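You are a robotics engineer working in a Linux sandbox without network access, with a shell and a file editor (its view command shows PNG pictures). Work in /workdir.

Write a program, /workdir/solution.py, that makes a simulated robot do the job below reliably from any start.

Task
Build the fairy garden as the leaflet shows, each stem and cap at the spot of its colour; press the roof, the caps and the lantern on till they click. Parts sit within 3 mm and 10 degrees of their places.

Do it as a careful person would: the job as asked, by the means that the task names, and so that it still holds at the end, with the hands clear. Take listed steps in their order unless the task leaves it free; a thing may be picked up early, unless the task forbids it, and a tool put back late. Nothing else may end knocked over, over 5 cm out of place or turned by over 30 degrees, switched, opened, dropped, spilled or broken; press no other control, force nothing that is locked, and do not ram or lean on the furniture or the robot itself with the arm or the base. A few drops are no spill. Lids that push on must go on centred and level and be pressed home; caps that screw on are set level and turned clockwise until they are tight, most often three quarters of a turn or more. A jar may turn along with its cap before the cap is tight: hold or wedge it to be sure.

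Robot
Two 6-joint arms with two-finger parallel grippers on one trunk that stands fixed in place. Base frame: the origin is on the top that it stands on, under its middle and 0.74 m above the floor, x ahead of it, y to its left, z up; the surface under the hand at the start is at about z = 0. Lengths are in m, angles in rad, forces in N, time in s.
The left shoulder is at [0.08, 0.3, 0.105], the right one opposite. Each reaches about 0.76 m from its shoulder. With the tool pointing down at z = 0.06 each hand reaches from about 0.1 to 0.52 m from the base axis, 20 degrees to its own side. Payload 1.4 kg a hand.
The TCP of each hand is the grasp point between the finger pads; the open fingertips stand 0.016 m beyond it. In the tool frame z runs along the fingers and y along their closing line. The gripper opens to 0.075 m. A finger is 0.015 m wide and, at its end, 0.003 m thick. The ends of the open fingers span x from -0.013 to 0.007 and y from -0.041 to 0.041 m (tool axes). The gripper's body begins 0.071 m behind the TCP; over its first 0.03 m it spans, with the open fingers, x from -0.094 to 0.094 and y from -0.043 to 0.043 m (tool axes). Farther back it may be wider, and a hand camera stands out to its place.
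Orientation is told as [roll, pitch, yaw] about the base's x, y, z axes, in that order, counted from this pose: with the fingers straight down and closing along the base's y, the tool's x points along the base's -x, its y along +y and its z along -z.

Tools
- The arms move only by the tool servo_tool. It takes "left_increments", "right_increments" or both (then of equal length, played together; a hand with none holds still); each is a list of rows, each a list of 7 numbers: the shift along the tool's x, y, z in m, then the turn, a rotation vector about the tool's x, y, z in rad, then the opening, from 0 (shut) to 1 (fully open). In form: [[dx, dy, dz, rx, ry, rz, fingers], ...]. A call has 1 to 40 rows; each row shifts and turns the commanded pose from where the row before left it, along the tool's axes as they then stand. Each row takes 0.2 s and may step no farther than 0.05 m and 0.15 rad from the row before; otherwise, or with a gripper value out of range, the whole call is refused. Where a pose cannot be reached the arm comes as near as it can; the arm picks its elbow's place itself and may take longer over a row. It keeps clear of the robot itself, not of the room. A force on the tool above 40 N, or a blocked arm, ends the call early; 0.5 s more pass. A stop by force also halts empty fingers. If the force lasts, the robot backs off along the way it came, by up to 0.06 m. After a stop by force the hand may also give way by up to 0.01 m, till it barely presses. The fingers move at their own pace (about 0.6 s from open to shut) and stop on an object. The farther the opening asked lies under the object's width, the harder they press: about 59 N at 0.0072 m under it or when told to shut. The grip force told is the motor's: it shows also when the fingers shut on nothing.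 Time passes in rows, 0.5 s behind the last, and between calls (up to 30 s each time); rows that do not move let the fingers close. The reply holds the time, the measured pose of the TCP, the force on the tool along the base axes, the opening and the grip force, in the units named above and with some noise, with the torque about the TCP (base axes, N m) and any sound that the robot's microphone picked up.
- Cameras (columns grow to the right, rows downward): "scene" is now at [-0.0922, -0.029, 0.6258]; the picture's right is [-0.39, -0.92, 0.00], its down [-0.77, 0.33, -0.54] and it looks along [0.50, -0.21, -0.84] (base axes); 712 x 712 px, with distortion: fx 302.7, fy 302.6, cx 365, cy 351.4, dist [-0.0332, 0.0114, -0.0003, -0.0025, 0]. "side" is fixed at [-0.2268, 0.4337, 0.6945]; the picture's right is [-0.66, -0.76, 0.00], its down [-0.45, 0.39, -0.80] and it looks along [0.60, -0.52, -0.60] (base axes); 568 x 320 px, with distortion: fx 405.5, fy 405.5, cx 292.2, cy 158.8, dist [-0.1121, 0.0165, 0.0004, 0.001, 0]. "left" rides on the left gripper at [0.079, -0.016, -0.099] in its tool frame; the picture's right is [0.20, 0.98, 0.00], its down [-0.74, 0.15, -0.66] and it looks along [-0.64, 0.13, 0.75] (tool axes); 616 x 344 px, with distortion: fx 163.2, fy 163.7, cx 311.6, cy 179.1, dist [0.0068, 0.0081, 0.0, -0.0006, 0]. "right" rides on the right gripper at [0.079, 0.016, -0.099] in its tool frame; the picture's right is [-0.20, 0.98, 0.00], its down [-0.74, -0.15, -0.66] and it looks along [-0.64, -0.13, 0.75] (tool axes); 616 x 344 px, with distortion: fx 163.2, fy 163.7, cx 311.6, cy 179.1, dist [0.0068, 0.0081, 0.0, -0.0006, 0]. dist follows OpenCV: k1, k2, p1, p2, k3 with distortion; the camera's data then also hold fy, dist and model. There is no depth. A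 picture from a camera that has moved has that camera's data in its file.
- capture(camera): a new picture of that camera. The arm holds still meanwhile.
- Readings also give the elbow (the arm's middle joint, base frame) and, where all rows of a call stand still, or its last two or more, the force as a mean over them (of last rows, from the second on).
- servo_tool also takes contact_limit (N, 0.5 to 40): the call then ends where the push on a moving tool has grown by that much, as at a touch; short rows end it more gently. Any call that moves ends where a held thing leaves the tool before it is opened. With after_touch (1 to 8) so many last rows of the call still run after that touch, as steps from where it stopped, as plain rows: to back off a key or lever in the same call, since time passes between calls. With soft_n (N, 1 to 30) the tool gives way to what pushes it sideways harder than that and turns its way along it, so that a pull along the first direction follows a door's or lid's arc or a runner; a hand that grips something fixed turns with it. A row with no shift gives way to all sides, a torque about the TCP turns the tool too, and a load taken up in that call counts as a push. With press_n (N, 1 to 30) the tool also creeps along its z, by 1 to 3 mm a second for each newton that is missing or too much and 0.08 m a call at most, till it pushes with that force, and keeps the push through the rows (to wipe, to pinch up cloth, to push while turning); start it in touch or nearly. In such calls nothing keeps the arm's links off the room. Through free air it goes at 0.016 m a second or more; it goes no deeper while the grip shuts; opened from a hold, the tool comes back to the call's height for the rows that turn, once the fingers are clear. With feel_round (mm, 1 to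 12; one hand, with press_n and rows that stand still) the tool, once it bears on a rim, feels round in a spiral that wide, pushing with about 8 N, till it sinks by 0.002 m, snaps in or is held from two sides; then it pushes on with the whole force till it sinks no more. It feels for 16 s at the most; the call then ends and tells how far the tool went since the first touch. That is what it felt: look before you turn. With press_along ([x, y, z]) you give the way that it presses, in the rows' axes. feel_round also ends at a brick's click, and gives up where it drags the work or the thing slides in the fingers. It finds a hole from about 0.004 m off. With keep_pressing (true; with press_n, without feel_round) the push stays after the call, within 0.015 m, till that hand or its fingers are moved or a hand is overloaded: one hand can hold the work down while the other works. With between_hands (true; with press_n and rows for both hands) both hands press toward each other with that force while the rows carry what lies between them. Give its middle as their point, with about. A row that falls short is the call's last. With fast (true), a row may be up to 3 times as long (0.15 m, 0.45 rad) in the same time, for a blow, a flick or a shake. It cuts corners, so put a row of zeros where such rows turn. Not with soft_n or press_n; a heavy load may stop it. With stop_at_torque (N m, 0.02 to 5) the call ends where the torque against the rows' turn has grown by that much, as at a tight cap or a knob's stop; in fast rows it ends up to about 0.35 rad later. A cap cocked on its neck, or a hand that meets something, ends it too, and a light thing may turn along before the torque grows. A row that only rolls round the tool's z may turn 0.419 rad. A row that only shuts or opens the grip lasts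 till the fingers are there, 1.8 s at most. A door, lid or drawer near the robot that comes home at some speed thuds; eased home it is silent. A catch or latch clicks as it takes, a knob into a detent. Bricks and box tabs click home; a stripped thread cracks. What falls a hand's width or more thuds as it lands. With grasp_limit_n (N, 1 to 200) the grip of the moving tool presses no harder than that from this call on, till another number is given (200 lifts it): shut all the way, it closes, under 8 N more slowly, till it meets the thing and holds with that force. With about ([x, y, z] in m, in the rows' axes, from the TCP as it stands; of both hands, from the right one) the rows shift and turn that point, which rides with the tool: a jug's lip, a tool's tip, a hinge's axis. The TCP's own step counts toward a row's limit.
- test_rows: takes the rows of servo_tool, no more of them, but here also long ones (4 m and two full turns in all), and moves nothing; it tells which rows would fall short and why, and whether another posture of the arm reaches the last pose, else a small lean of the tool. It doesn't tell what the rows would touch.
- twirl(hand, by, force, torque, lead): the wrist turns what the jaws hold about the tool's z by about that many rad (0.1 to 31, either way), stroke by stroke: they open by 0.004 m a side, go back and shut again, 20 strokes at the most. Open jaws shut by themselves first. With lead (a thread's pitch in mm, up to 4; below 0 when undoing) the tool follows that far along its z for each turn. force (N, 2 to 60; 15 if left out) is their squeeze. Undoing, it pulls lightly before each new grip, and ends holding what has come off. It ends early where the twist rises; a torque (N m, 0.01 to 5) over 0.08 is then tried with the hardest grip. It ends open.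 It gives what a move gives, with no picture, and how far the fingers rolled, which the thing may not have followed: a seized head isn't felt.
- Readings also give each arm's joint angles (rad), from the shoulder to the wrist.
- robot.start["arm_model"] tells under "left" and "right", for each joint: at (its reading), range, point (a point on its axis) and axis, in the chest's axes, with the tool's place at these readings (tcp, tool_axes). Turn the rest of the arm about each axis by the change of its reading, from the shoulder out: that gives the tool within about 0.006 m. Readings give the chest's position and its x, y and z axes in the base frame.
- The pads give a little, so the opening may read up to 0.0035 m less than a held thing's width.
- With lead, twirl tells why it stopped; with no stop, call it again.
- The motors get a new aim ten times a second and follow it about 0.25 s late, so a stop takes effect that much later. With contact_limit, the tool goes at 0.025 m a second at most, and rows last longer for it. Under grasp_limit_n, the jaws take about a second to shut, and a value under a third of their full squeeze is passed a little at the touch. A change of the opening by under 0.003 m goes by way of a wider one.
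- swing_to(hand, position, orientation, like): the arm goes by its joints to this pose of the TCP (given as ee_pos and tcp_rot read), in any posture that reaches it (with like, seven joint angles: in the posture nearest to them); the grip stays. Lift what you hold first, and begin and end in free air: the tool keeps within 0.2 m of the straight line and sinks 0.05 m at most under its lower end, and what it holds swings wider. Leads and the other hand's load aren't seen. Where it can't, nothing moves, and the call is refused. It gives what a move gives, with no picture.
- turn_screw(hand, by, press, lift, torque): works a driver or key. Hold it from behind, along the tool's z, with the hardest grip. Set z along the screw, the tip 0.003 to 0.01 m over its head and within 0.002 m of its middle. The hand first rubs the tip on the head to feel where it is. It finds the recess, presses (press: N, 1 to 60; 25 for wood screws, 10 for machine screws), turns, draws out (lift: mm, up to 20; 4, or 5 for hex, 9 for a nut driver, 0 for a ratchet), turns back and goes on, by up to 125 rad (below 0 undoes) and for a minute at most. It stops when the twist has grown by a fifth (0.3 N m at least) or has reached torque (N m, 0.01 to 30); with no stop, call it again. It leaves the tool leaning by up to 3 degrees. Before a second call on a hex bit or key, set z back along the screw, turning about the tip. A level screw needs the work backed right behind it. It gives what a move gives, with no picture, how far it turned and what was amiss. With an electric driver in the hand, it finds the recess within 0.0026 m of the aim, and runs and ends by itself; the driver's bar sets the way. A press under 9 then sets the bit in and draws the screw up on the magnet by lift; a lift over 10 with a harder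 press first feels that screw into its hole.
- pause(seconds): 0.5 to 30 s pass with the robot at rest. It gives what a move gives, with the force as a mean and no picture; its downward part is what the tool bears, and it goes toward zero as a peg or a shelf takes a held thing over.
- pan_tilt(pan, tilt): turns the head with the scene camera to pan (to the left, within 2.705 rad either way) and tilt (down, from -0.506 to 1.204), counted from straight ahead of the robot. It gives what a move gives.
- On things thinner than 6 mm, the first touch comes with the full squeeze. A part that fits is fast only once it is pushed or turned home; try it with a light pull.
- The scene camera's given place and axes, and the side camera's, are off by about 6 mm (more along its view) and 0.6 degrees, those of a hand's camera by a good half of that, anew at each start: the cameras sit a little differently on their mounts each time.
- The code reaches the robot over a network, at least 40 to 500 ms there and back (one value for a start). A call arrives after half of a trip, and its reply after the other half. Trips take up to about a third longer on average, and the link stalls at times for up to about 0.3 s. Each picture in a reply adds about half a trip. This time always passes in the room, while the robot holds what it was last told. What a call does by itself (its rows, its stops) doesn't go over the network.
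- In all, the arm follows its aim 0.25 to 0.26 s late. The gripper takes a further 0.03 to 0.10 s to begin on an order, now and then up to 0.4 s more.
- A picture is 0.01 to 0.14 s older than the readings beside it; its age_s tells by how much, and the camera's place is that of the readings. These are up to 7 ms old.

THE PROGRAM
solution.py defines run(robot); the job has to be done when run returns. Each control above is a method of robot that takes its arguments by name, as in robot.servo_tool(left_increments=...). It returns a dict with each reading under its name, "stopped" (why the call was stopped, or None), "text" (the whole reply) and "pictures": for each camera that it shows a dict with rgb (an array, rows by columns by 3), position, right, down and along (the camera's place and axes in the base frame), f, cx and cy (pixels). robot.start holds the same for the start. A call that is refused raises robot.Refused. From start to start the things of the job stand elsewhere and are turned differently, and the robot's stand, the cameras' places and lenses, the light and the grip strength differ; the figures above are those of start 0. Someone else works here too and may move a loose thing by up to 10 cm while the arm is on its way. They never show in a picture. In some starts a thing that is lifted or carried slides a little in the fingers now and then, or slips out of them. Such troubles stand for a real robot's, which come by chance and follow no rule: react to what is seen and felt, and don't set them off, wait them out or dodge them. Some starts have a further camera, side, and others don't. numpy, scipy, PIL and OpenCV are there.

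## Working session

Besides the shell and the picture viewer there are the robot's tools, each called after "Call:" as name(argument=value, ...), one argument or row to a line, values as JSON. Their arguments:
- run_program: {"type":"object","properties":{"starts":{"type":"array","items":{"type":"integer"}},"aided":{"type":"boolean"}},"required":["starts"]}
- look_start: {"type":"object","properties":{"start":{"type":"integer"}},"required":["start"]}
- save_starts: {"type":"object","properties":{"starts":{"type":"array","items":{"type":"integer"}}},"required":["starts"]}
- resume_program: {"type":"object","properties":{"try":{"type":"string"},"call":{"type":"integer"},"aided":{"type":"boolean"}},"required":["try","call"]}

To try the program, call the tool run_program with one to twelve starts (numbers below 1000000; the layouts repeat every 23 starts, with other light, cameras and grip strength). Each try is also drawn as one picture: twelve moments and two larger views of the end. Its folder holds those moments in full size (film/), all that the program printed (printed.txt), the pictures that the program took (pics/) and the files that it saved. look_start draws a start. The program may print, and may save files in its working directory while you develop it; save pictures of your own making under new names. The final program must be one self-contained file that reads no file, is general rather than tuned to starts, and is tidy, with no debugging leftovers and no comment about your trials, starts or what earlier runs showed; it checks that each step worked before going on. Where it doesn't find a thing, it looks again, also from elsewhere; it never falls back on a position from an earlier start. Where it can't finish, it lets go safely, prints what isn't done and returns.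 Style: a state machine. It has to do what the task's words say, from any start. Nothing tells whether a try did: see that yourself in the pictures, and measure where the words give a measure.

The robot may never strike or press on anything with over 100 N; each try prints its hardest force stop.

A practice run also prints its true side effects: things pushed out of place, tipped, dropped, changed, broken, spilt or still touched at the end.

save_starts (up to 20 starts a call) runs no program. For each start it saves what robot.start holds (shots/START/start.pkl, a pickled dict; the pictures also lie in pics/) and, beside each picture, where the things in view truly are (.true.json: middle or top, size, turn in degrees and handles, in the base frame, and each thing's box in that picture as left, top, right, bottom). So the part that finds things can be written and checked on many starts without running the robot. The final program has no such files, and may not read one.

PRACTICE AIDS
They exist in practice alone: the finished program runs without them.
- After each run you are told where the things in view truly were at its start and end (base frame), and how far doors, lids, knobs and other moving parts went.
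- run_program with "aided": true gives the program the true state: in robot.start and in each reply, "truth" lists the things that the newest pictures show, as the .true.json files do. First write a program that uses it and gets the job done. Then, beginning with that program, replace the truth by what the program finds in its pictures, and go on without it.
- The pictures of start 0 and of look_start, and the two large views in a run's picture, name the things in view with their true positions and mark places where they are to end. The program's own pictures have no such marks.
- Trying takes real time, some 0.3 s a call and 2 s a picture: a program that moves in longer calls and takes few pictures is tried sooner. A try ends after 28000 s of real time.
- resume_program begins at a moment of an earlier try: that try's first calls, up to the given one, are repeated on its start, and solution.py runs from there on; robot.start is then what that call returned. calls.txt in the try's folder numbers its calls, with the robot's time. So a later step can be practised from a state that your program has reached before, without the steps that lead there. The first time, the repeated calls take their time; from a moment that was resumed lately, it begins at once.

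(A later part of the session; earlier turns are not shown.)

Call:
run_program(
  starts=[240,241,242,243,244,245,246,247,248,249,250,251],
)

```text
start 240: the program ran to its end; ended at 1340 s after 712 calls; force stops 0; side effects: none; picture: runs/032_start240/film.png
truly, at the start (base frame, m): garden base middle [0.267, -0.284, 0.015], turned -93.0 degrees; electric tea light middle [0.102, -0.129, 0.017], turned -114.0 degrees; lower storey middle [0.278, -0.094, 0.023], turned -90.0 degrees; upper storey middle [0.393, -0.083, 0.019], turned -77.0 degrees; chimney pot middle [0.418, -0.203, 0.01], turned -100.0 degrees; cottage door middle [0.211, 0.0, 0.025], turned -86.0 degrees; picket fence middle [0.251, 0.002, 0.021], turned -86.0 degrees; picket fence middle [0.291, 0.005, 0.021], turned -86.0 degrees; picket fence middle [0.331, 0.008, 0.021], turned -86.0 degrees; tall stem middle [0.414, -0.37, 0.03], turned -124.0 degrees; medium stem middle [0.371, -0.497, 0.023], turned -68.0 degrees; short stem middle [0.369, -0.54, 0.016], turned -80.0 degrees; lamp post middle [0.478, -0.478, 0.033], turned -71.0 degrees; tree stump middle [0.456, -0.627, 0.01], turned -120.0 degrees; little bridge middle [0.11, -0.514, 0.016], turned -62.0 degrees; cottage roof middle [0.418, 0.02, 0.032], turned -89.0 degrees
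truly, at the end (base frame, m): garden base middle [0.267, -0.284, 0.015], turned -93.0 degrees; electric tea light middle [0.306, -0.211, 0.037], turned -147.0 degrees; lower storey middle [0.307, -0.211, 0.043], turned -92.0 degrees; upper storey middle [0.306, -0.211, 0.078], turned -91.0 degrees; chimney pot middle [0.306, -0.211, 0.156], turned -56.0 degrees; cottage door middle [0.272, -0.209, 0.033], turned -93.0 degrees; picket fence middle [0.19, -0.342, 0.029], turned 87.0 degrees; picket fence middle [0.195, -0.234, 0.029], turned -93.0 degrees; picket fence middle [0.197, -0.179, 0.029], turned -93.0 degrees; tall stem middle [0.32, -0.338, 0.05], turned -126.0 degrees; medium stem middle [0.314, -0.398, 0.043], turned -57.0 degrees; short stem middle [0.256, -0.391, 0.036], turned -68.0 degrees; lamp post middle [0.242, -0.165, 0.053], turned -74.0 degrees; tree stump middle [0.202, -0.395, 0.03], turned -108.0 degrees; little bridge middle [0.234, -0.294, 0.029], turned -93.0 degrees; cottage roof middle [0.306, -0.211, 0.122], turned -107.0 degrees
lantern: the fingers don't get round it
the garden is built

start 241: the program ran to its end; ended at 1067 s after 687 calls; force stops 0; side effects: none; picture: runs/032_start241/film.png
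truly, at the start (base frame, m): garden base middle [0.273, -0.338, 0.015], turned -94.0 degrees; electric tea light middle [0.189, -0.141, 0.017], turned -112.0 degrees; lower storey middle [0.299, -0.138, 0.023], turned -94.0 degrees; upper storey middle [0.468, -0.265, 0.019], turned -75.0 degrees; chimney pot middle [0.401, -0.199, 0.01], turned -95.0 degrees; cottage door middle [0.196, -0.056, 0.025], turned -91.0 degrees; picket fence middle [0.236, -0.056, 0.021], turned -91.0 degrees; picket fence middle [0.276, -0.057, 0.021], turned -91.0 degrees; picket fence middle [0.316, -0.057, 0.021], turned -91.0 degrees; tall stem middle [0.461, -0.487, 0.03], turned -95.0 degrees; medium stem middle [0.388, -0.603, 0.023], turned -93.0 degrees; short stem middle [0.462, -0.655, 0.016], turned -108.0 degrees; lamp post middle [0.487, -0.535, 0.033], turned -110.0 degrees; tree stump middle [0.514, -0.644, 0.01], turned -117.0 degrees; little bridge middle [0.213, -0.541, 0.016], turned -81.0 degrees; cottage roof middle [0.479, -0.045, 0.032], turned -102.0 degrees
truly, at the end (base frame, m): garden base middle [0.273, -0.338, 0.015], turned -94.0 degrees; electric tea light middle [0.313, -0.266, 0.037], turned -158.0 degrees; lower storey middle [0.314, -0.266, 0.043], turned -93.0 degrees; upper storey middle [0.314, -0.265, 0.078], turned -92.0 degrees; chimney pot middle [0.313, -0.265, 0.156], turned -83.0 degrees; cottage door middle [0.279, -0.263, 0.033], turned -94.0 degrees; picket fence middle [0.205, -0.232, 0.029], turned -94.0 degrees; picket fence middle [0.202, -0.287, 0.029], turned -94.0 degrees; picket fence middle [0.194, -0.394, 0.029], turned 86.0 degrees; tall stem middle [0.325, -0.393, 0.05], turned -97.0 degrees; medium stem middle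 [0.317, -0.453, 0.043], turned -80.0 degrees; short stem middle [0.259, -0.445, 0.036], turned -98.0 degrees; lamp post middle [0.251, -0.218, 0.053], turned 126.0 degrees; tree stump middle [0.205, -0.448, 0.03], turned -105.0 degrees; little bridge middle [0.24, -0.347, 0.029], turned -94.0 degrees; cottage roof middle [0.314, -0.265, 0.122], turned -120.0 degrees
upper storey: not gripped
the garden is built

start 242: the program ran to its end; ended at 1039 s after 662 calls; force stops 0; side effects: none; picture: runs/032_start242/film.png
truly, at the start (base frame, m): garden base middle [0.293, -0.29, 0.015], turned -99.0 degrees; electric tea light middle [0.168, -0.088, 0.017], turned -66.0 degrees; lower storey middle [0.296, -0.039, 0.023], turned -105.0 degrees; upper storey middle [0.394, -0.077, 0.019], turned -92.0 degrees; chimney pot middle [0.452, -0.102, 0.01], turned -120.0 degrees; cottage door middle [0.108, 0.006, 0.025], turned -87.0 degrees; picket fence middle [0.148, 0.008, 0.021], turned -87.0 degrees; picket fence middle [0.188, 0.01, 0.021], turned -87.0 degrees; picket fence middle [0.228, 0.012, 0.021], turned -87.0 degrees; tall stem middle [0.356, -0.479, 0.03], turned -102.0 degrees; medium stem middle [0.396, -0.575, 0.023], turned -117.0 degrees; short stem middle [0.378, -0.634, 0.016], turned -108.0 degrees; lamp post middle [0.47, -0.463, 0.033], turned -82.0 degrees; tree stump middle [0.554, -0.591, 0.01], turned -74.0 degrees; little bridge middle [0.139, -0.463, 0.016], turned -111.0 degrees; cottage roof middle [0.522, 0.021, 0.032], turned -111.0 degrees
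truly, at the end (base frame, m): garden base middle [0.293, -0.29, 0.015], turned -99.0 degrees; electric tea light middle [0.339, -0.221, 0.037], turned -120.0 degrees; lower storey middle [0.341, -0.221, 0.043], turned -100.0 degrees; upper storey middle [0.341, -0.221, 0.078], turned -98.0 degrees; chimney pot middle [0.341, -0.221, 0.156], turned -115.0 degrees; cottage door middle [0.306, -0.216, 0.033], turned -98.0 degrees; picket fence middle [0.21, -0.339, 0.029], turned 81.0 degrees; picket fence middle [0.235, -0.178, 0.029], turned -99.0 degrees; picket fence middle [0.227, -0.232, 0.029], turned -99.0 degrees; tall stem middle [0.34, -0.349, 0.05], turned -81.0 degrees; medium stem middle [0.326, -0.408, 0.043], turned -96.0 degrees; short stem middle [0.27, -0.395, 0.036], turned -58.0 degrees; lamp post middle [0.281, -0.168, 0.053], turned 134.0 degrees; tree stump middle [0.216, -0.392, 0.03], turned -98.0 degrees; little bridge middle [0.259, -0.296, 0.029], turned -99.0 degrees; cottage roof middle [0.341, -0.221, 0.122], turned -120.0 degrees
lower storey: not gripped
the garden is built

start 243: the program ran to its end; ended at 1300 s after 816 calls; force stops 0; side effects: none; picture: runs/032_start243/film.png
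truly, at the start (base frame, m): garden base middle [0.319, -0.384, 0.015], turned -82.0 degrees; electric tea light middle [0.221, -0.179, 0.017], turned -106.0 degrees; lower storey middle [0.296, -0.154, 0.023], turned -81.0 degrees; upper storey middle [0.407, -0.177, 0.019], turned -84.0 degrees; chimney pot middle [0.361, -0.12, 0.01], turned -85.0 degrees; cottage door middle [0.092, -0.064, 0.025], turned -104.0 degrees; picket fence middle [0.131, -0.074, 0.021], turned -104.0 degrees; picket fence middle [0.17, -0.083, 0.021], turned -104.0 degrees; picket fence middle [0.209, -0.093, 0.021], turned -104.0 degrees; tall stem middle [0.458, -0.468, 0.03], turned -62.0 degrees; medium stem middle [0.37, -0.626, 0.023], turned -92.0 degrees; short stem middle [0.259, -0.644, 0.016], turned -91.0 degrees; lamp post middle [0.417, -0.598, 0.033], turned -76.0 degrees; tree stump middle [0.421, -0.698, 0.01], turned -102.0 degrees; little bridge middle [0.104, -0.589, 0.016], turned -70.0 degrees; cottage roof middle [0.517, -0.077, 0.032], turned -66.0 degrees
truly, at the end (base frame, m): garden base middle [0.319, -0.384, 0.015], turned -82.0 degrees; electric tea light middle [0.344, -0.305, 0.037], turned -144.0 degrees; lower storey middle [0.344, -0.305, 0.043], turned -80.0 degrees; upper storey middle [0.344, -0.305, 0.078], turned -78.0 degrees; chimney pot middle [0.344, -0.305, 0.156], turned -120.0 degrees; cottage door middle [0.309, -0.309, 0.033], turned -82.0 degrees; picket fence middle [0.239, -0.349, 0.029], turned 98.0 degrees; picket fence middle [0.231, -0.294, 0.029], turned 98.0 degrees; picket fence middle [0.254, -0.456, 0.029], turned 98.0 degrees; tall stem middle [0.382, -0.427, 0.05], turned -55.0 degrees; medium stem middle [0.386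, -0.487, 0.043], turned -83.0 degrees; short stem middle [0.328, -0.492, 0.036], turned -70.0 degrees; lamp post middle [0.272, -0.271, 0.053], turned -58.0 degrees; tree stump middle [0.276, -0.505, 0.03], turned -95.0 degrees; little bridge middle [0.289, -0.401, 0.029], turned -82.0 degrees; cottage roof middle [0.344, -0.305, 0.122], turned -105.0 degrees
upper storey: not gripped
the garden is built

start 244: the program ran to its end; ended at 1189 s after 760 calls; force stops 0; side effects: none; picture: runs/032_start244/film.png
truly, at the start (base frame, m): garden base middle [0.342, -0.19, 0.015], turned -77.0 degrees; electric tea light middle [0.161, 0.025, 0.017], turned -126.0 degrees; lower storey middle [0.279, 0.032, 0.023], turned -104.0 degrees; upper storey middle [0.388, 0.017, 0.019], turned -106.0 degrees; chimney pot middle [0.467, 0.002, 0.01], turned -77.0 degrees; cottage door middle [0.224, 0.124, 0.025], turned -93.0 degrees; picket fence middle [0.264, 0.122, 0.021], turned -93.0 degrees; picket fence middle [0.304, 0.12, 0.021], turned -93.0 degrees; picket fence middle [0.344, 0.118, 0.021], turned -93.0 degrees; tall stem middle [0.348, -0.384, 0.03], turned -104.0 degrees; medium stem middle [0.393, -0.448, 0.023], turned -102.0 degrees; short stem middle [0.321, -0.506, 0.016], turned -83.0 degrees; lamp post middle [0.493, -0.377, 0.033], turned -111.0 degrees; tree stump middle [0.581, -0.474, 0.01], turned -123.0 degrees; cottage roof middle [0.425, 0.111, 0.032], turned -90.0 degrees; toadstool cap middle [0.272, -0.393, 0.012], turned -84.0 degrees
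truly, at the end (base frame, m): garden base middle [0.342, -0.19, 0.015], turned -77.0 degrees; electric tea light middle [0.36, -0.109, 0.037], turned -159.0 degrees; lower storey middle [0.361, -0.11, 0.043], turned -77.0 degrees; upper storey middle [0.36, -0.11, 0.078], turned -75.0 degrees; chimney pot middle [0.36, -0.11, 0.156], turned -65.0 degrees; cottage door middle [0.326, -0.116, 0.033], turned -77.0 degrees; picket fence middle [0.247, -0.107, 0.029], turned -78.0 degrees; picket fence middle [0.259, -0.162, 0.029], turned -77.0 degrees; picket fence middle [0.282, -0.267, 0.029], turned 103.0 degrees; tall stem middle [0.408, -0.229, 0.05], turned -77.0 degrees; medium stem middle [0.417, -0.288, 0.043], turned -74.0 degrees; short stem middle [0.359, -0.297, 0.036], turned -116.0 degrees; lamp post middle [0.286, -0.082, 0.053], turned -97.0 degrees; tree stump middle [0.308, -0.315, 0.03], turned -111.0 degrees; little bridge middle [0.313, -0.209, 0.029], turned -77.0 degrees; cottage roof middle [0.36, -0.11, 0.122], turned -106.0 degrees
the garden is built

start 245: the program ran to its end; ended at 940 s after 606 calls; force stops 0; side effects: none; picture: runs/032_start245/film.png
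truly, at the start (base frame, m): garden base middle [0.293, -0.286, 0.015], turned -91.0 degrees; electric tea light middle [0.102, -0.137, 0.017], turned -55.0 degrees; lower storey middle [0.277, -0.093, 0.023], turned -72.0 degrees; upper storey middle [0.37, -0.09, 0.019], turned -79.0 degrees; chimney pot middle [0.46, -0.207, 0.01], turned -78.0 degrees; cottage door middle [0.212, 0.001, 0.025], turned -75.0 degrees; picket fence middle [0.25, 0.011, 0.021], turned -75.0 degrees; picket fence middle [0.289, 0.022, 0.021], turned -75.0 degrees; picket fence middle [0.328, 0.032, 0.021], turned -75.0 degrees; tall stem middle [0.459, -0.441, 0.03], turned -105.0 degrees; medium stem middle [0.382, -0.561, 0.023], turned -86.0 degrees; short stem middle [0.445, -0.609, 0.016], turned -58.0 degrees; lamp post middle [0.384, -0.517, 0.033], turned -92.0 degrees; tree stump middle [0.547, -0.582, 0.01], turned -66.0 degrees; little bridge middle [0.149, -0.431, 0.016], turned -79.0 degrees; cottage roof middle [0.419, 0.025, 0.032], turned -91.0 degrees
truly, at the end (base frame, m): garden base middle [0.293, -0.286, 0.015], turned -91.0 degrees; electric tea light middle [0.331, -0.211, 0.037], turned -100.0 degrees; lower storey middle [0.33, -0.212, 0.043], turned -94.0 degrees; upper storey middle [0.33, -0.212, 0.078], turned -91.0 degrees; chimney pot middle [0.33, -0.212, 0.156], turned -68.0 degrees; cottage door middle [0.295, -0.211, 0.033], turned -91.0 degrees; picket fence middle [0.22, -0.183, 0.029], turned -91.0 degrees; picket fence middle [0.219, -0.239, 0.029], turned -91.0 degrees; picket fence middle [0.217, -0.346, 0.029], turned 89.0 degrees; tall stem middle [0.348, -0.339, 0.05], turned -91.0 degrees; medium stem middle [0.343, -0.399,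 0.043], turned -72.0 degrees; short stem middle [0.285, -0.394, 0.036], turned -46.0 degrees; lamp post middle [0.265, -0.168, 0.053], turned 42.0 degrees; tree stump middle [0.231, -0.399, 0.03], turned -111.0 degrees; little bridge middle [0.26, -0.298, 0.029], turned -91.0 degrees; cottage roof middle [0.33, -0.212, 0.122], turned -123.0 degrees
chimney pot: not gripped
the garden is built

start 246: the program ran to its end; ended at 1022 s after 668 calls; force stops 0; side effects: none; picture: runs/032_start246/film.png
truly, at the start (base frame, m): garden base middle [0.342, -0.291, 0.015], turned -98.0 degrees; electric tea light middle [0.182, -0.132, 0.017], turned -55.0 degrees; lower storey middle [0.285, -0.086, 0.023], turned -94.0 degrees; upper storey middle [0.399, -0.093, 0.019], turned -90.0 degrees; chimney pot middle [0.523, -0.09, 0.01], turned -69.0 degrees; cottage door middle [0.107, 0.025, 0.025], turned -89.0 degrees; picket fence middle [0.147, 0.026, 0.021], turned -89.0 degrees; picket fence middle [0.187, 0.026, 0.021], turned -89.0 degrees; picket fence middle [0.227, 0.027, 0.021], turned -89.0 degrees; tall stem middle [0.349, -0.473, 0.03], turned -87.0 degrees; medium stem middle [0.261, -0.533, 0.023], turned -70.0 degrees; short stem middle [0.319, -0.63, 0.016], turned -62.0 degrees; lamp post middle [0.385, -0.53, 0.033], turned -72.0 degrees; tree stump middle [0.454, -0.627, 0.01], turned -85.0 degrees; little bridge middle [0.164, -0.539, 0.016], turned -79.0 degrees; cottage roof middle [0.352, 0.007, 0.032], turned -89.0 degrees
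truly, at the end (base frame, m): garden base middle [0.342, -0.291, 0.015], turned -98.0 degrees; electric tea light middle [0.388, -0.222, 0.037], turned -106.0 degrees; lower storey middle [0.389, -0.221, 0.043], turned -96.0 degrees; upper storey middle [0.388, -0.221, 0.078], turned -95.0 degrees; chimney pot middle [0.388, -0.221, 0.156], turned -76.0 degrees; cottage door middle [0.353, -0.216, 0.033], turned -98.0 degrees; picket fence middle [0.275, -0.236, 0.029], turned -98.0 degrees; picket fence middle [0.282, -0.18, 0.029], turned -98.0 degrees; picket fence middle [0.26, -0.343, 0.029], turned -98.0 degrees; tall stem middle [0.39, -0.35, 0.05], turned -65.0 degrees; medium stem middle [0.378, -0.409, 0.043], turned -45.0 degrees; short stem middle [0.322, -0.397, 0.036], turned -11.0 degrees; lamp post middle [0.328, -0.17, 0.053], turned 56.0 degrees; tree stump middle [0.267, -0.396, 0.03], turned -93.0 degrees; little bridge middle [0.309, -0.299, 0.029], turned 82.0 degrees; cottage roof middle [0.388, -0.221, 0.122], turned -112.0 degrees
bridge: not gripped
the garden is built

start 247: the program ran to its end; ended at 1232 s after 671 calls; force stops 0; side effects: none; picture: runs/032_start247/film.png
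truly, at the start (base frame, m): garden base middle [0.305, -0.383, 0.015], turned -96.0 degrees; electric tea light middle [0.225, -0.154, 0.017], turned -125.0 degrees; lower storey middle [0.298, -0.18, 0.023], turned -77.0 degrees; upper storey middle [0.375, -0.164, 0.019], turned -88.0 degrees; chimney pot middle [0.449, -0.229, 0.01], turned -122.0 degrees; cottage door middle [0.226, -0.071, 0.025], turned -88.0 degrees; picket fence middle [0.266, -0.069, 0.021], turned -88.0 degrees; picket fence middle [0.306, -0.068, 0.021], turned -88.0 degrees; picket fence middle [0.346, -0.066, 0.021], turned -88.0 degrees; tall stem middle [0.249, -0.568, 0.03], turned -62.0 degrees; medium stem middle [0.466, -0.527, 0.023], turned -79.0 degrees; short stem middle [0.407, -0.686, 0.016], turned -82.0 degrees; lamp post middle [0.398, -0.616, 0.033], turned -101.0 degrees; tree stump middle [0.474, -0.724, 0.01], turned -63.0 degrees; little bridge middle [0.173, -0.587, 0.016], turned -71.0 degrees; cottage roof middle [0.479, -0.104, 0.032], turned -97.0 degrees
truly, at the end (base frame, m): garden base middle [0.305, -0.383, 0.015], turned -96.0 degrees; electric tea light middle [0.349, -0.312, 0.037], turned -175.0 degrees; lower storey middle [0.349, -0.313, 0.043], turned -96.0 degrees; upper storey middle [0.348, -0.312, 0.078], turned -97.0 degrees; chimney pot middle [0.348, -0.312, 0.156], turned -112.0 degrees; cottage door middle [0.315, -0.309, 0.033], turned -96.0 degrees; picket fence middle [0.242, -0.274, 0.029], turned -96.0 degrees; picket fence middle [0.225, -0.437, 0.029], turned 84.0 degrees; picket fence middle [0.237, -0.329, 0.029], turned -96.0 degrees; tall stem middle [0.355, -0.441, 0.05], turned -38.0 degrees; medium stem middle [0.345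, -0.5, 0.043], turned -69.0 degrees; short stem middle [0.287, -0.49, 0.036], turned -71.0 degrees; lamp post middle [0.288, -0.263, 0.053], turned -79.0 degrees; tree stump middle [0.233, -0.49, 0.03], turned -70.0 degrees; little bridge middle [0.272, -0.392, 0.029], turned -96.0 degrees; cottage roof middle [0.348, -0.312, 0.122], turned -135.0 degrees
the garden is built

start 248: the program ran to its end; ended at 1499 s after 718 calls; force stops 0; side effects: none; picture: runs/032_start248/film.png
truly, at the start (base frame, m): garden base middle [0.331, -0.382, 0.015], turned -85.0 degrees; electric tea light middle [0.182, -0.181, 0.017], turned -125.0 degrees; lower storey middle [0.298, -0.187, 0.023], turned -89.0 degrees; upper storey middle [0.375, -0.141, 0.019], turned -88.0 degrees; chimney pot middle [0.458, -0.235, 0.01], turned -80.0 degrees; cottage door middle [0.17, -0.097, 0.025], turned -92.0 degrees; picket fence middle [0.21, -0.099, 0.021], turned -92.0 degrees; picket fence middle [0.25, -0.1, 0.021], turned -92.0 degrees; picket fence middle [0.29, -0.101, 0.021], turned -92.0 degrees; tall stem middle [0.378, -0.575, 0.03], turned -61.0 degrees; medium stem middle [0.35, -0.661, 0.023], turned -66.0 degrees; short stem middle [0.345, -0.709, 0.016], turned -100.0 degrees; lamp post middle [0.426, -0.562, 0.033], turned -104.0 degrees; tree stump middle [0.525, -0.734, 0.01], turned -110.0 degrees; little bridge middle [0.185, -0.639, 0.016], turned -90.0 degrees; cottage roof middle [0.533, -0.083, 0.032], turned -80.0 degrees
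truly, at the end (base frame, m): garden base middle [0.331, -0.382, 0.015], turned -85.0 degrees; electric tea light middle [0.359, -0.304, 0.037], turned -150.0 degrees; lower storey middle [0.36, -0.304, 0.043], turned -87.0 degrees; upper storey middle [0.36, -0.304, 0.078], turned -83.0 degrees; chimney pot middle [0.36, -0.304, 0.156], turned -73.0 degrees; cottage door middle [0.325, -0.307, 0.033], turned -84.0 degrees; picket fence middle [0.247, -0.287, 0.029], turned -85.0 degrees; picket fence middle [0.252, -0.343, 0.029], turned 95.0 degrees; picket fence middle [0.262, -0.45, 0.029], turned 95.0 degrees; tall stem middle [0.391, -0.429, 0.05], turned -41.0 degrees; medium stem middle [0.392, -0.489, 0.043], turned -47.0 degrees; short stem middle [0.334, -0.49, 0.036], turned -79.0 degrees; lamp post middle [0.29, -0.267, 0.053], turned -69.0 degrees; tree stump middle [0.281, -0.501, 0.03], turned -38.0 degrees; little bridge middle [0.3, -0.396, 0.029], turned 96.0 degrees; cottage roof middle [0.36, -0.304, 0.122], turned -103.0 degrees
purple cap: stopped in row 13 (right hand): the held thing left the tool; the commanded pose is now the measured one
purple cap: no way to grip it
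purple cap: no way to grip it
purple cap: no way to grip it
purple cap: no way to grip it
purple cap: no way to grip it
purple cap: no way to grip it
not done: purple cap

start 249: the program ran to its end; ended at 1017 s after 650 calls; force stops 0; side effects: none; picture: runs/032_start249/film.png
truly, at the start (base frame, m): garden base middle [0.331, -0.288, 0.015], turned -106.0 degrees; electric tea light middle [0.086, -0.152, 0.017], turned -90.0 degrees; lower storey middle [0.291, -0.085, 0.023], turned -90.0 degrees; upper storey middle [0.369, -0.084, 0.019], turned -91.0 degrees; chimney pot middle [0.492, -0.094, 0.01], turned -90.0 degrees; cottage door middle [0.224, -0.003, 0.025], turned -85.0 degrees; picket fence middle [0.264, 0.001, 0.021], turned -85.0 degrees; picket fence middle [0.303, 0.004, 0.021], turned -85.0 degrees; picket fence middle [0.343, 0.007, 0.021], turned -85.0 degrees; tall stem middle [0.391, -0.481, 0.03], turned -102.0 degrees; medium stem middle [0.392, -0.527, 0.023], turned -62.0 degrees; short stem middle [0.25, -0.484, 0.016], turned -129.0 degrees; lamp post middle [0.466, -0.485, 0.033], turned -67.0 degrees; tree stump middle [0.518, -0.607, 0.01], turned -93.0 degrees; little bridge middle [0.156, -0.477, 0.016], turned -72.0 degrees; cottage roof middle [0.432, 0.003, 0.032], turned -89.0 degrees
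truly, at the end (base frame, m): garden base middle [0.331, -0.288, 0.015], turned -106.0 degrees; electric tea light middle [0.387, -0.226, 0.037], turned -136.0 degrees; lower storey middle [0.387, -0.226, 0.043], turned -106.0 degrees; upper storey middle [0.387, -0.226, 0.078], turned -105.0 degrees; chimney pot middle [0.387, -0.226, 0.156], turned -107.0 degrees; cottage door middle [0.353, -0.216, 0.033], turned -106.0 degrees; picket fence middle [0.288, -0.169, 0.029], turned -106.0 degrees; picket fence middle [0.272, -0.223, 0.029], turned -107.0 degrees; picket fence middle [0.242, -0.326, 0.029], turned -107.0 degrees; tall stem middle [0.37, -0.353, 0.05], turned -89.0 degrees; medium stem middle [0.349, -0.41, 0.043], turned -48.0 degrees; short stem middle [0.294, -0.39, 0.036], turned -114.0 degrees; lamp post middle [0.335, -0.166, 0.053], turned -54.0 degrees; tree stump middle [0.241, -0.38, 0.03], turned -113.0 degrees; little bridge middle [0.296, -0.291, 0.029], turned -106.0 degrees; cottage roof middle [0.387, -0.226, 0.122], turned -104.0 degrees
the garden is built

start 250: the program ran to its end; ended at 1130 s after 639 calls; force stops 0; side effects: none; picture: runs/032_start250/film.png
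truly, at the start (base frame, m): garden base middle [0.325, -0.294, 0.015], turned -92.0 degrees; electric tea light middle [0.124, -0.099, 0.017], turned -82.0 degrees; lower storey middle [0.296, -0.109, 0.023], turned -90.0 degrees; upper storey middle [0.399, -0.082, 0.019], turned -77.0 degrees; chimney pot middle [0.48, -0.194, 0.01], turned -120.0 degrees; cottage door middle [0.201, 0.005, 0.025], turned -82.0 degrees; picket fence middle [0.241, 0.011, 0.021], turned -82.0 degrees; picket fence middle [0.28, 0.017, 0.021], turned -82.0 degrees; picket fence middle [0.32, 0.022, 0.021], turned -82.0 degrees; tall stem middle [0.363, -0.48, 0.03], turned -109.0 degrees; medium stem middle [0.364, -0.567, 0.023], turned -84.0 degrees; short stem middle [0.413, -0.616, 0.016], turned -118.0 degrees; lamp post middle [0.412, -0.497, 0.033], turned -109.0 degrees; tree stump middle [0.526, -0.502, 0.01], turned -70.0 degrees; little bridge middle [0.205, -0.517, 0.016], turned -82.0 degrees; cottage roof middle [0.41, 0.01, 0.032], turned -90.0 degrees
truly, at the end (base frame, m): garden base middle [0.325, -0.294, 0.015], turned -92.0 degrees; electric tea light middle [0.362, -0.22, 0.037], turned -145.0 degrees; lower storey middle [0.363, -0.22, 0.043], turned -89.0 degrees; upper storey middle [0.363, -0.22, 0.078], turned -89.0 degrees; chimney pot middle [0.363, -0.22, 0.156], turned -167.0 degrees; cottage door middle [0.328, -0.219, 0.033], turned -92.0 degrees; picket fence middle [0.253, -0.19, 0.029], turned -92.0 degrees; picket fence middle [0.252, -0.246, 0.029], turned -92.0 degrees; picket fence middle [0.249, -0.354, 0.029], turned 88.0 degrees; tall stem middle [0.379, -0.348, 0.05], turned -80.0 degrees; medium stem middle [0.373, -0.408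, 0.043], turned -54.0 degrees; short stem middle [0.315, -0.402, 0.036], turned -104.0 degrees; lamp post middle [0.298, -0.176, 0.053], turned 25.0 degrees; tree stump middle [0.261, -0.406, 0.03], turned -87.0 degrees; little bridge middle [0.292, -0.306, 0.029], turned -92.0 degrees; cottage roof middle [0.363, -0.22, 0.122], turned -122.0 degrees
the garden is built

start 251: the program ran to its end; ended at 1018 s after 679 calls; force stops 0; side effects: none; picture: runs/032_start251/film.png
truly, at the start (base frame, m): garden base middle [0.339, -0.179, 0.015], turned -83.0 degrees; electric tea light middle [0.188, -0.031, 0.017], turned -119.0 degrees; lower storey middle [0.291, 0.039, 0.023], turned -80.0 degrees; upper storey middle [0.407, 0.034, 0.019], turned -96.0 degrees; chimney pot middle [0.477, -0.085, 0.01], turned -94.0 degrees; cottage door middle [0.162, 0.128, 0.025], turned -87.0 degrees; picket fence middle [0.202, 0.13, 0.021], turned -87.0 degrees; picket fence middle [0.242, 0.132, 0.021], turned -87.0 degrees; picket fence middle [0.282, 0.134, 0.021], turned -87.0 degrees; tall stem middle [0.374, -0.385, 0.03], turned -95.0 degrees; medium stem middle [0.352, -0.467, 0.023], turned -91.0 degrees; short stem middle [0.401, -0.552, 0.016], turned -116.0 degrees; lamp post middle [0.421, -0.363, 0.033], turned -114.0 degrees; tree stump middle [0.458, -0.516, 0.01], turned -61.0 degrees; little bridge middle [0.214, -0.463, 0.016], turned -86.0 degrees; cottage roof middle [0.504, 0.121, 0.032], turned -109.0 degrees
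truly, at the end (base frame, m): garden base middle [0.339, -0.179, 0.015], turned -83.0 degrees; electric tea light middle [0.366, -0.099, 0.037], turned -155.0 degrees; lower storey middle [0.367, -0.1, 0.043], turned -81.0 degrees; upper storey middle [0.366, -0.099, 0.078], turned -83.0 degrees; chimney pot middle [0.366, -0.099, 0.156], turned -117.0 degrees; cottage door middle [0.331, -0.104, 0.033], turned -82.0 degrees; picket fence middle [0.253, -0.087, 0.029], turned -83.0 degrees; picket fence middle [0.26, -0.143, 0.029], turned -82.0 degrees; picket fence middle [0.274, -0.25, 0.029], turned -83.0 degrees; tall stem middle [0.401, -0.223, 0.05], turned -56.0 degrees; medium stem middle [0.405, -0.283, 0.043], turned -66.0 degrees; short stem middle [0.347, -0.287, 0.036], turned -17.0 degrees; lamp post middle [0.294, -0.066, 0.053], turned 74.0 degrees; tree stump middle [0.294, -0.3, 0.03], turned -38.0 degrees; little bridge middle [0.309, -0.195, 0.029], turned 97.0 degrees; cottage roof middle [0.366, -0.099, 0.122], turned -116.0 degrees
roof: the garden base is out of sight
the garden is built
```

```bash
cd /workdir; ls runs/032_start248 runs/032_start248/film; cat runs/032_start248/printed.txt; grep -n -i "left the tool\|stopped" runs/032_start248/calls.txt | head; cat dev/raw.py; ls runs/032_start248/pics | wc -l
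```

```text
runs/032_start248:
calls.txt
film
film.png
pics
printed.txt
solution.py

runs/032_start248/film:
00_0s.png
01_46s.png
02_100s.png
03_162s.png
04_261s.png
05_404s.png
06_657s.png
07_812s.png
08_914s.png
09_1018s.png
10_1253s.png
11_1499s.png
purple cap: stopped in row 13 (right hand): the held thing left the tool; the commanded pose is now the measured one
purple cap: no way to grip it
purple cap: no way to grip it
purple cap: no way to grip it
purple cap: no way to grip it
purple cap: no way to grip it
purple cap: no way to grip it
not done: purple cap
# raw.py RUNDIR_SUFFIX names... -> dev/a.png
import sys,glob,cv2,numpy as np
d=sorted(glob.glob(f'/workdir/runs/*_start{sys.argv[1]}'))[-1]
ims=[]
for n in sys.argv[2:]:
    f=glob.glob(f'{d}/pics/{int(n):03d}_*.png')[0];im=cv2.imread(f)
    if im.shape[0]!=344: 
        im=im[100:444,60:676]
    im=im.copy();cv2.putText(im,f.split('/')[-1],(5,15),0,0.5,(0,0,255),1);ims.append(im)
while len(ims)%2: ims.append(ims[0]*0)
cv2.imwrite('/workdir/dev/a.png',np.vstack([np.hstack(ims[i:i+2]) for i in range(0,len(ims),2)]))
338
```

View /workdir/runs/032_start248/film.png

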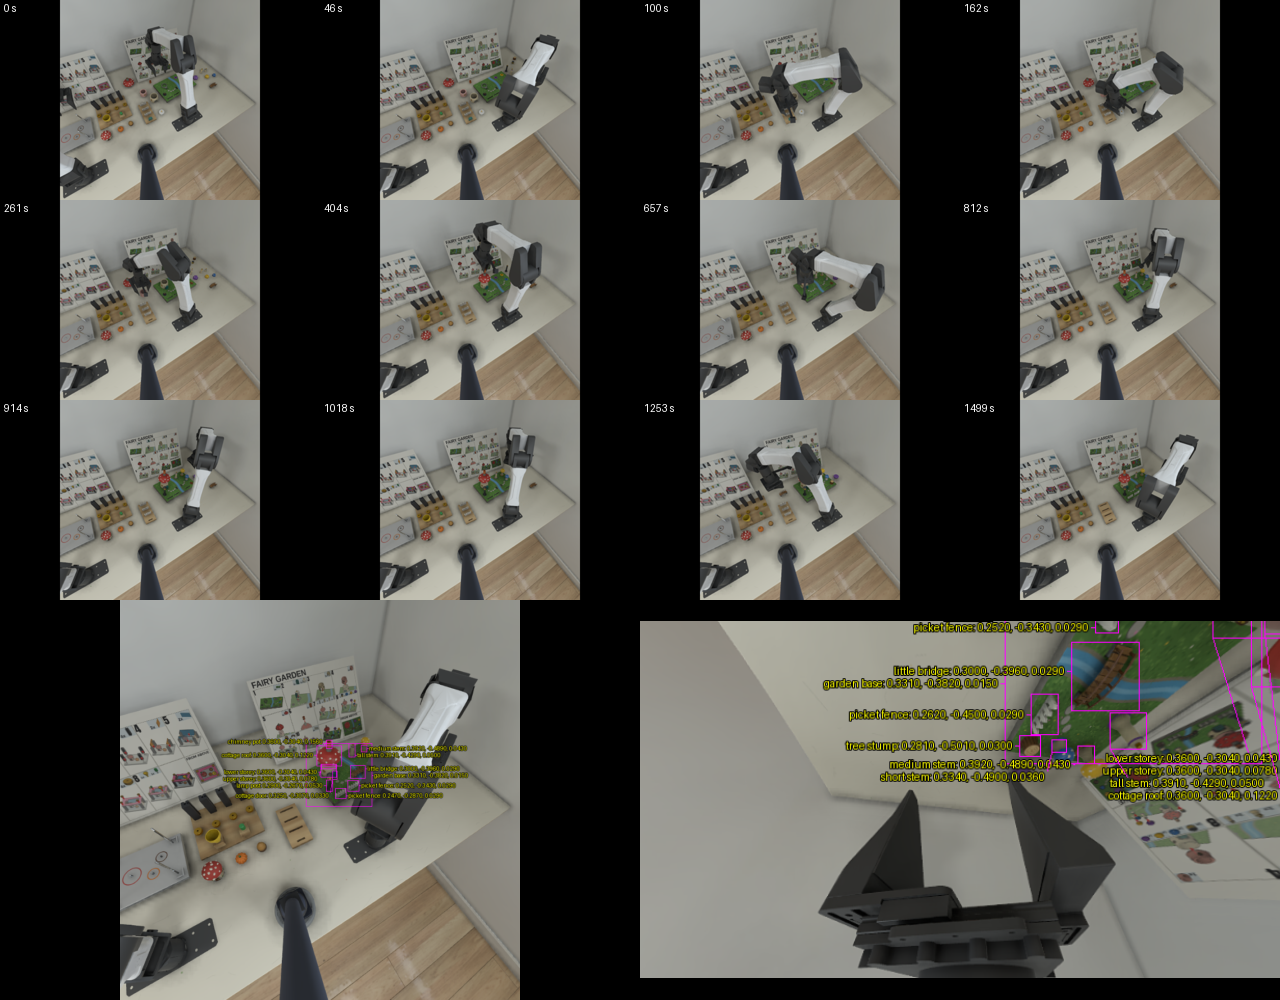

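```bash
cd /workdir; head -5 runs/032_start248/calls.txt; ls runs/032_start248/pics | grep scene | grep png | tr '\n' ' '; awk '{print}' runs/032_start248/calls.txt | grep -n "scene" | tr '\n' ';'
```

```text
1 2.3 s swing_to
2 5.8 s servo_tool
3 6.8 s swing_to
4 10.4 s servo_tool
5 10.7 s capture
000_scene.png 006_scene.png 029_scene.png 050_scene.png 054_scene.png 504_scene.png 517_scene.png 529_scene.png 542_scene.png 554_scene.png 565_scene.png 
```

```bash
cd /workdir; ls runs/032_start248/pics | grep png | awk -F_ '$1>=480 && $1<=570' | tr '\n' ' '; sed -n '488,506p' runs/032_start248/calls.txt | tr '\n' ';'
```

```text
483_right.png 496_right.png 499_right.png 501_right.png 503_right.png 504_scene.png 507_right.png 510_right.png 513_right.png 516_right.png 517_scene.png 519_right.png 523_right.png 525_right.png 528_right.png 529_scene.png 532_right.png 535_right.png 537_right.png 541_right.png 542_scene.png 544_right.png 547_right.png 550_right.png 553_right.png 554_scene.png 556_right.png 560_right.png 562_right.png 564_right.png 565_scene.png 568_right.png 488 962.8 s swing_to;489 964.9 s servo_tool;490 965.2 s capture;491 965.7 s capture;492 971.5 s servo_tool;493 971.8 s capture;494 1003.8 s servo_tool;495 1006.9 s servo_tool;496 1007.1 s capture;497 1008.3 s swing_to;498 1011.9 s servo_tool;499 1012.2 s capture;500 1016.8 s servo_tool;501 1017.1 s capture;502 1017.5 s capture;503 1024.0 s servo_tool;504 1024.3 s capture;505 1055.4 s swing_to;506 1057.3 s servo_tool;
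```

```bash
cd /workdir; ls runs/032_start248/pics | grep png | awk -F_ '$1>=400 && $1<=500' | tr '\n' ' '; python3 dev/raw.py 248 499 501 503 507 510 513
```

```text
402_right.png 408_right.png 415_right.png 417_right.png 425_right.png 432_right.png 440_right.png 444_right.png 450_right.png 460_right.png 463_right.png 472_right.png 475_right.png 483_right.png 496_right.png 499_right.png 
```

View /workdir/dev/a.png

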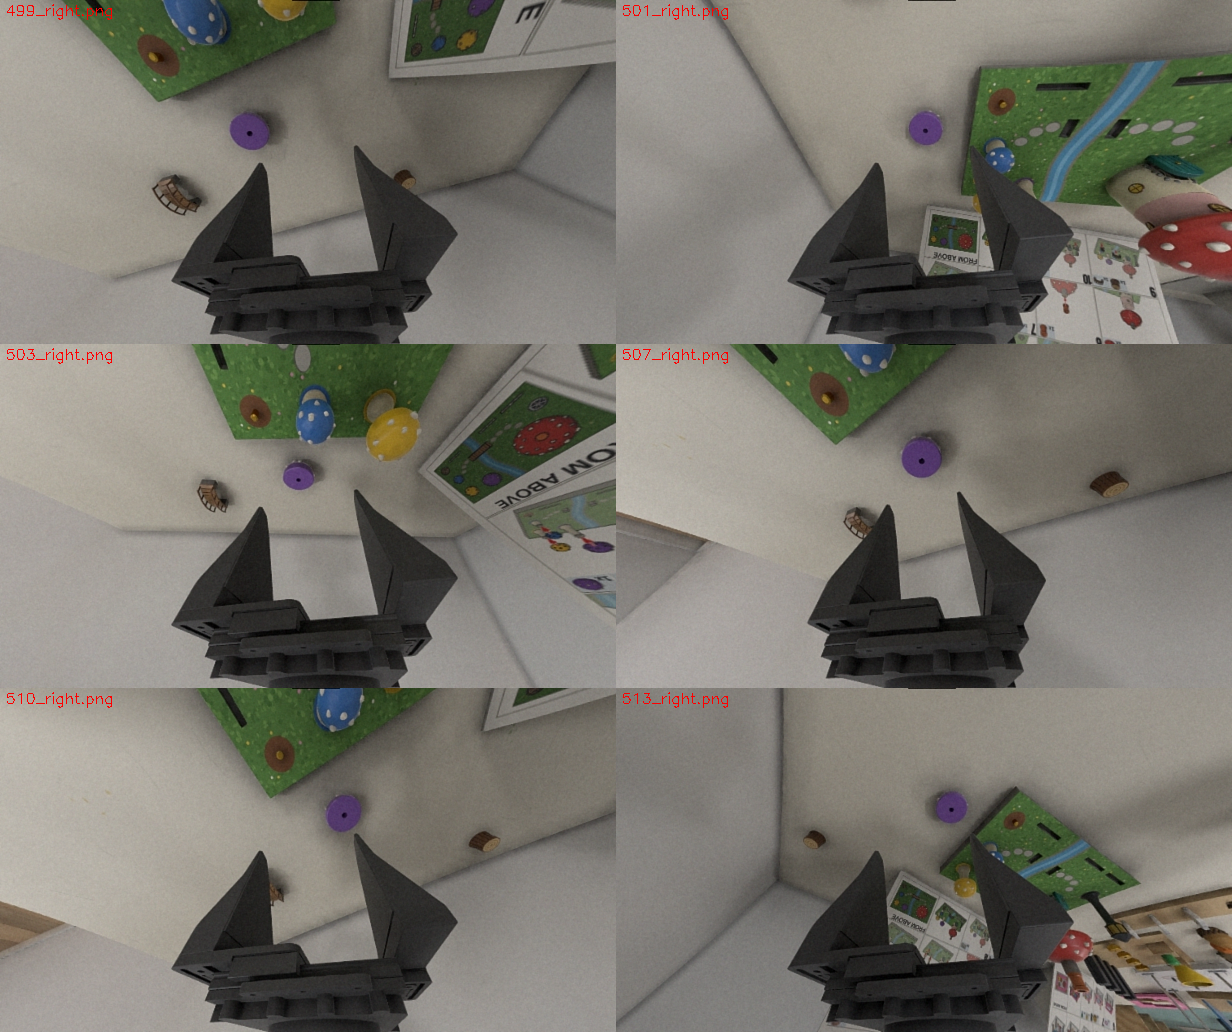

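```bash
cd /workdir; cat src/46_body.py; sed -n 1,60p src/20_chain.py
```

```text
# ---------------------------------------------------------------- the arm's body

FULL_OPENING = 0.075
FINGERTIPS = np.array([(-6, 0, 16), (6, 0, 16)]) * MM
PAD = np.array([-0.001, 0, 0.01])

# Sections of a finger, from root to tip: z, least and most x, and the inner and outer face's y.
FINGER = np.array([(-68, -90, 8, 3, 22), (-53, -60, 8, 2, 21.5), (-38, -46, 7.5, 1, 14.8), (-15, -32, 7, 0, 5.8),
                   (0, -20, 6.5, 0, 3.6), (13, -8, 6, 0, 1.8), (15.5, -4.5, 4.5, 0, 1.3)])

# Balls that fill the links at the zero posture: link, x, z and radius.
LINK_BALLS = [(1, 80, z, 36) for z in (190, 235, 280, 325)] + [(2, 80, 375, 58), (2, 140, 425, 42)] + [
    (2, x, 429, 33) for x in (190, 235, 280)] + [(2, 325, 429, 42), (3, 360, 470, 34), (3, 399, 500, 38)]


def hand_shape(opening):
    """The fingers and the gripper's body, which hide a part of the hand camera's view."""
    faces = slab([-82, -40, -5], -101, -66, -43, 43, "finger") + slab([-76, -13], -135, -101, -31, 31, "finger")
    for side in (-1, 1):
        cuts = [np.array([(x, side * (opening / 2 / MM + y), z) for x, y in
                          ((back, inner), (front, inner), (front, outer), (back, outer))])[::side]
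                for z, back, front, inner, outer in [(-76, -80, 8, 0, 22), *FINGER]]
        faces += [(np.array([a[i - 1], a[i], b[i], b[i - 1]]), "finger") for a, b in zip(cuts, cuts[1:]) for i in range(4)]
    return Shape(faces)


def hand_balls(opening, sign):
    """Balls (x, y, z, radius) that fill the hand and the room it needs, in the tool's frame."""
    balls = []
    for z in (14, 7, 0, -8, -16, -25, -35, -45, -58):
        back, front, inner, outer = (np.interp(z, FINGER[:, 0], column) for column in FINGER[:, 1:].T)
        radius = max(outer - inner, 3) / 2
        balls += [(x, side * (opening / 2 / MM + inner + radius), z, radius + 2) for side in (-1, 1)
                  for x in np.linspace(back + radius, front - radius, int((front - back) / (8 + radius)) + 2)]
    balls += [(x, y, -79, 16) for x in range(-84, 1, 21) for y in (-33, -11, 11, 33)]
    balls += [(-44, 0, -110, 39), (-44, 0, -150, 39)]
    balls += [(-91, side * (opening / 2 / MM + 15), -61, 11) for side in (-1, 1)]
    balls += [(86 - 2 * a + 7.4 * b, sign * (17 + 9.8 * a + 1.5 * b), -108 + 6.6 * b, 20) for a in (-1, 1) for b in (-1, 1)]
    return np.array(balls) * MM


class Body:
    """Where the parts of an arm are, and ways for it between obstacles."""

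    LIFTS = np.array([(-0.12, 0, 0), (-0.3, 0, 0), (-0.3, 0.15, 0.1), (-0.15, -0.2, 0.15), (-0.6, 0.1, 0.1),
                      (-0.7, 0.5, 0.1), (0, -0.45, 0.1), (-0.45, -0.3, 0.2)])

    def __init__(self, chain):
        self.chain = chain
        self.random = np.random.default_rng(0)

    def balls(self, q, opening, load=None, as_read=False):
        """Middles (one row a posture) and radii of the balls of the links, the hand and what it holds."""
        q = np.reshape(q, (-1, 6))
        stand, true = (np.eye(4), q) if as_read else self.chain.real(q)
        links = self.chain.links(true)
        hand = hand_balls(opening, self.chain.sign)
        hand = hand if load is None else np.r_[hand, load]
        middles = [carry(stand @ links[link], np.array([[x * MM, self.chain.foot[1], z * MM]])) for link, x, z, _ in LINK_BALLS]
        middles.append(carry(stand @ links[-1] @ self.chain.tool, hand[:, :3]))
        return np.concatenate(middles, 1), np.r_[[(ball[3] + 6) * MM for ball in LINK_BALLS], hand[:, 3]]

    def own_room(self, q, opening):
        """The gap that is left in each posture before the robot stops the hand to keep it off itself."""
        middles, radii = self.balls(np.nan_to_num(q), opening, as_read=True)
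        radii[-6:] -= 0.011
        hand, upper = middles[:, len(LINK_BALLS):], unit(middles[:, 1:2] - middles[:, :1])
        offsets = hand - middles[:, :1] + 0.085 * upper
        along = np.clip((offsets * upper).sum(2, keepdims=True), 0, 0.215)
        other = Solid(shift(*self.chain.foot * [1, -1, 1]), 0, 0, 0.066, 0.16)
        gaps = np.minimum.reduce([norm(offsets) - 0.052, norm(offsets - along * upper) - 0.038,
                                  distances(hand, KEPT_CLEAR + [other], radii[len(LINK_BALLS):] + 0.03)])
        return (gaps - radii[len(LINK_BALLS):]).min(1).reshape(np.shape(q)[:-1])

    def room(self, q, solids, opening, load=None, enough=0.03):
        """The least gap round the arm in each posture; -1 where the joints can't get there."""
        shape, q = np.shape(q)[:-1], np.reshape(q, (-1, 6))
        gaps = np.full(len(q), -1.0)
        valid = np.flatnonzero(self.chain.margin(q) > 0.025)
        for first in range(0, len(valid), 60):
            some = valid[first:first + 60]
            middles, radii = self.balls(q[some], opening, load)
            middles += UP * 0.004
            gap = np.minimum(distances(middles, solids, radii + enough), middles[..., 2]) - radii
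            gaps[some] = np.minimum(gap.min(1), self.own_room(q[some], opening))
        return gaps.reshape(shape)

    def route(self, start, goal, solids, opening, load=None, wanted=0.012):
        """Postures that lead from start to goal by straight ways in joint space, or None."""
        lifts = np.pad(self.LIFTS, ((0, 0), (1, 2)))
        nodes = np.r_[[start, goal], start + lifts, goal + lifts, (start + goal) / 2 + lifts]
        nodes = np.r_[nodes, self.random.choice(nodes, 40) + self.random.normal(0, [0.3, 0.2, 0.2, 0.2, 0.3, 0.6], (40, 6))]
        nodes[2:] = np.clip(nodes[2:], self.chain.low + 0.06, self.chain.high - 0.06)
        nodes[0] = np.clip(start, self.chain.low + 0.03, self.chain.high - 0.03)
        gaps = self.room(nodes, solids, opening, load, wanted)
        nodes = nodes[(np.arange(len(nodes)) < 2) | (gaps > 0.8 * wanted)]
        lengths = norm((nodes[:, None] - nodes) * [0.35, 0.35, 0.3, 0.2, 0.17, 0.12])
        costs, tried = lengths + 0.03, set()
        for _ in range(60):
            total, before = dijkstra(costs, indices=0, return_predecessors=True)
            way = [1]
            while way[0]:
                way.insert(0, before[way[0]])
            new = [edge for edge in zip(way, way[1:]) if edge not in tried]
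            if not new:
                return list(nodes[way[1:]]) if total[1] < 100 else None
            for a, b in new:
                shares = np.linspace(0, 1, int(lengths[a, b] / 0.012) + 2)
                need = np.minimum.reduce([wanted + 0 * shares, gaps[0] + 0.2 * shares * lengths[a, b] + (a != 0),
                                          gaps[1] + 0.2 * (1 - shares) * lengths[a, b] + (b != 1)])
                gap = self.room(nodes[a] + shares[:, None] * (nodes[b] - nodes[a]), solids, opening, load, wanted)
                blocked = (gap < np.minimum(need - 0.003, 0.25 * wanted)).any()
                costs[a, b] += 100 * (max((need - gap).max() - 0.001, 0) + blocked)
                tried.add((a, b))
        return None


# ---------------------------------------------------------------- arm kinematics

class Chain:
    """The links of one arm as the motors read them, and how the real arm departs from that."""

    ZERO = np.array([0, 0, np.pi / 2, 0, np.pi / 2, 0])
    STIFFNESS = np.array([80, 80, 80, 10, 10, 10])
    # Expected size of each error: foot shift and tilt, joint zeros, sag, play, camera mount.
    SPREAD = np.r_[0.02, 0.02, 0.005, [0.02] * 2, 0.01, 0.015, 0.015, [0.03] * 3,
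                   0.002, 0.002, 0.008, 0.008, [0.001] * 6, [0.005] * 3, [0.01] * 3]
    USUAL = np.r_[np.zeros(15), [0.0013] * 6, np.zeros(6)]

    def __init__(self, side, ranges):
        self.sign = sign = 1 if side == "right" else -1
        y = -0.3 * sign
        self.points = np.array([[0.06, y, 0.064], [0.08, y, 0.105], [0.08, y, 0.369],
                                [0.325, y, 0.429], [0.399, y, 0.429], [0.399, y, 0.429]])
        self.axes = np.array([[0, 0, sign], [0, 1, 0], [0, 1, 0], [0, 1, 0],
                              [0, 0, -sign], [sign, 0, 0]], float)
        self.tool = pose(np.array([[0, 0, 1], [0, 1, 0], [-1, 0, 0]]), [0.5652, y, 0.385])
        self.foot = self.points[0] * [1, 1, 0]
        self.low, self.high = np.delete(np.array(ranges), 2, axis=0).T
        self.skews = [np.cross(np.eye(3), axis) for axis in self.axes]
        self.errors = self.USUAL.copy()
        self.mount, self.frame = np.eye(4), np.eye(4)

    def links(self, q):
        """How each link has moved from the zero posture; q may hold many postures."""
        q = np.asarray(q) - self.ZERO
        T, links = np.eye(4), []
        for i, (K, point) in enumerate(zip(self.skews, self.points)):
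            angle = q[..., i, None, None]
            R = np.eye(3) + np.sin(angle) * K + (1 - np.cos(angle)) * (K @ K)
            joint = np.zeros(q.shape[:-1] + (4, 4))
            joint[..., :3, :3], joint[..., :3, 3], joint[..., 3, 3] = R, point - R @ point, 1
            T = T @ joint
            links.append(T)
        return links

    def forward(self, q):
        return self.links(q)[-1] @ self.tool

    def joints(self, q):
        """Place and axis of each joint, and the tool's pose."""
        links = self.links(q)
        places = np.stack([T[..., :3, :3] @ p + T[..., :3, 3] for T, p in zip(links, self.points)], -2)
        axes = np.stack([T[..., :3, :3] @ a for T, a in zip(links, self.axes)], -2)
        return places, axes, links[-1] @ self.tool

    def jacobian(self, q, point=(0.0, 0.0, 0.0)):
        """Motion of a point of the tool, and the tool's turn, for each joint (base axes)."""
        places, axes, T = self.joints(q)
        return np.vstack([np.cross(axes, apply(T, point) - places).T, axes.T])

    def backward(self, T):
        """Joint angles for poses as read; NaN beyond the arm's length."""
        R = T[..., :3, :3]
        x, y, z = np.moveaxis(T[..., :3, 3] - R @ [0.044, 0, 0.1662] - self.foot, -1, 0)
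```

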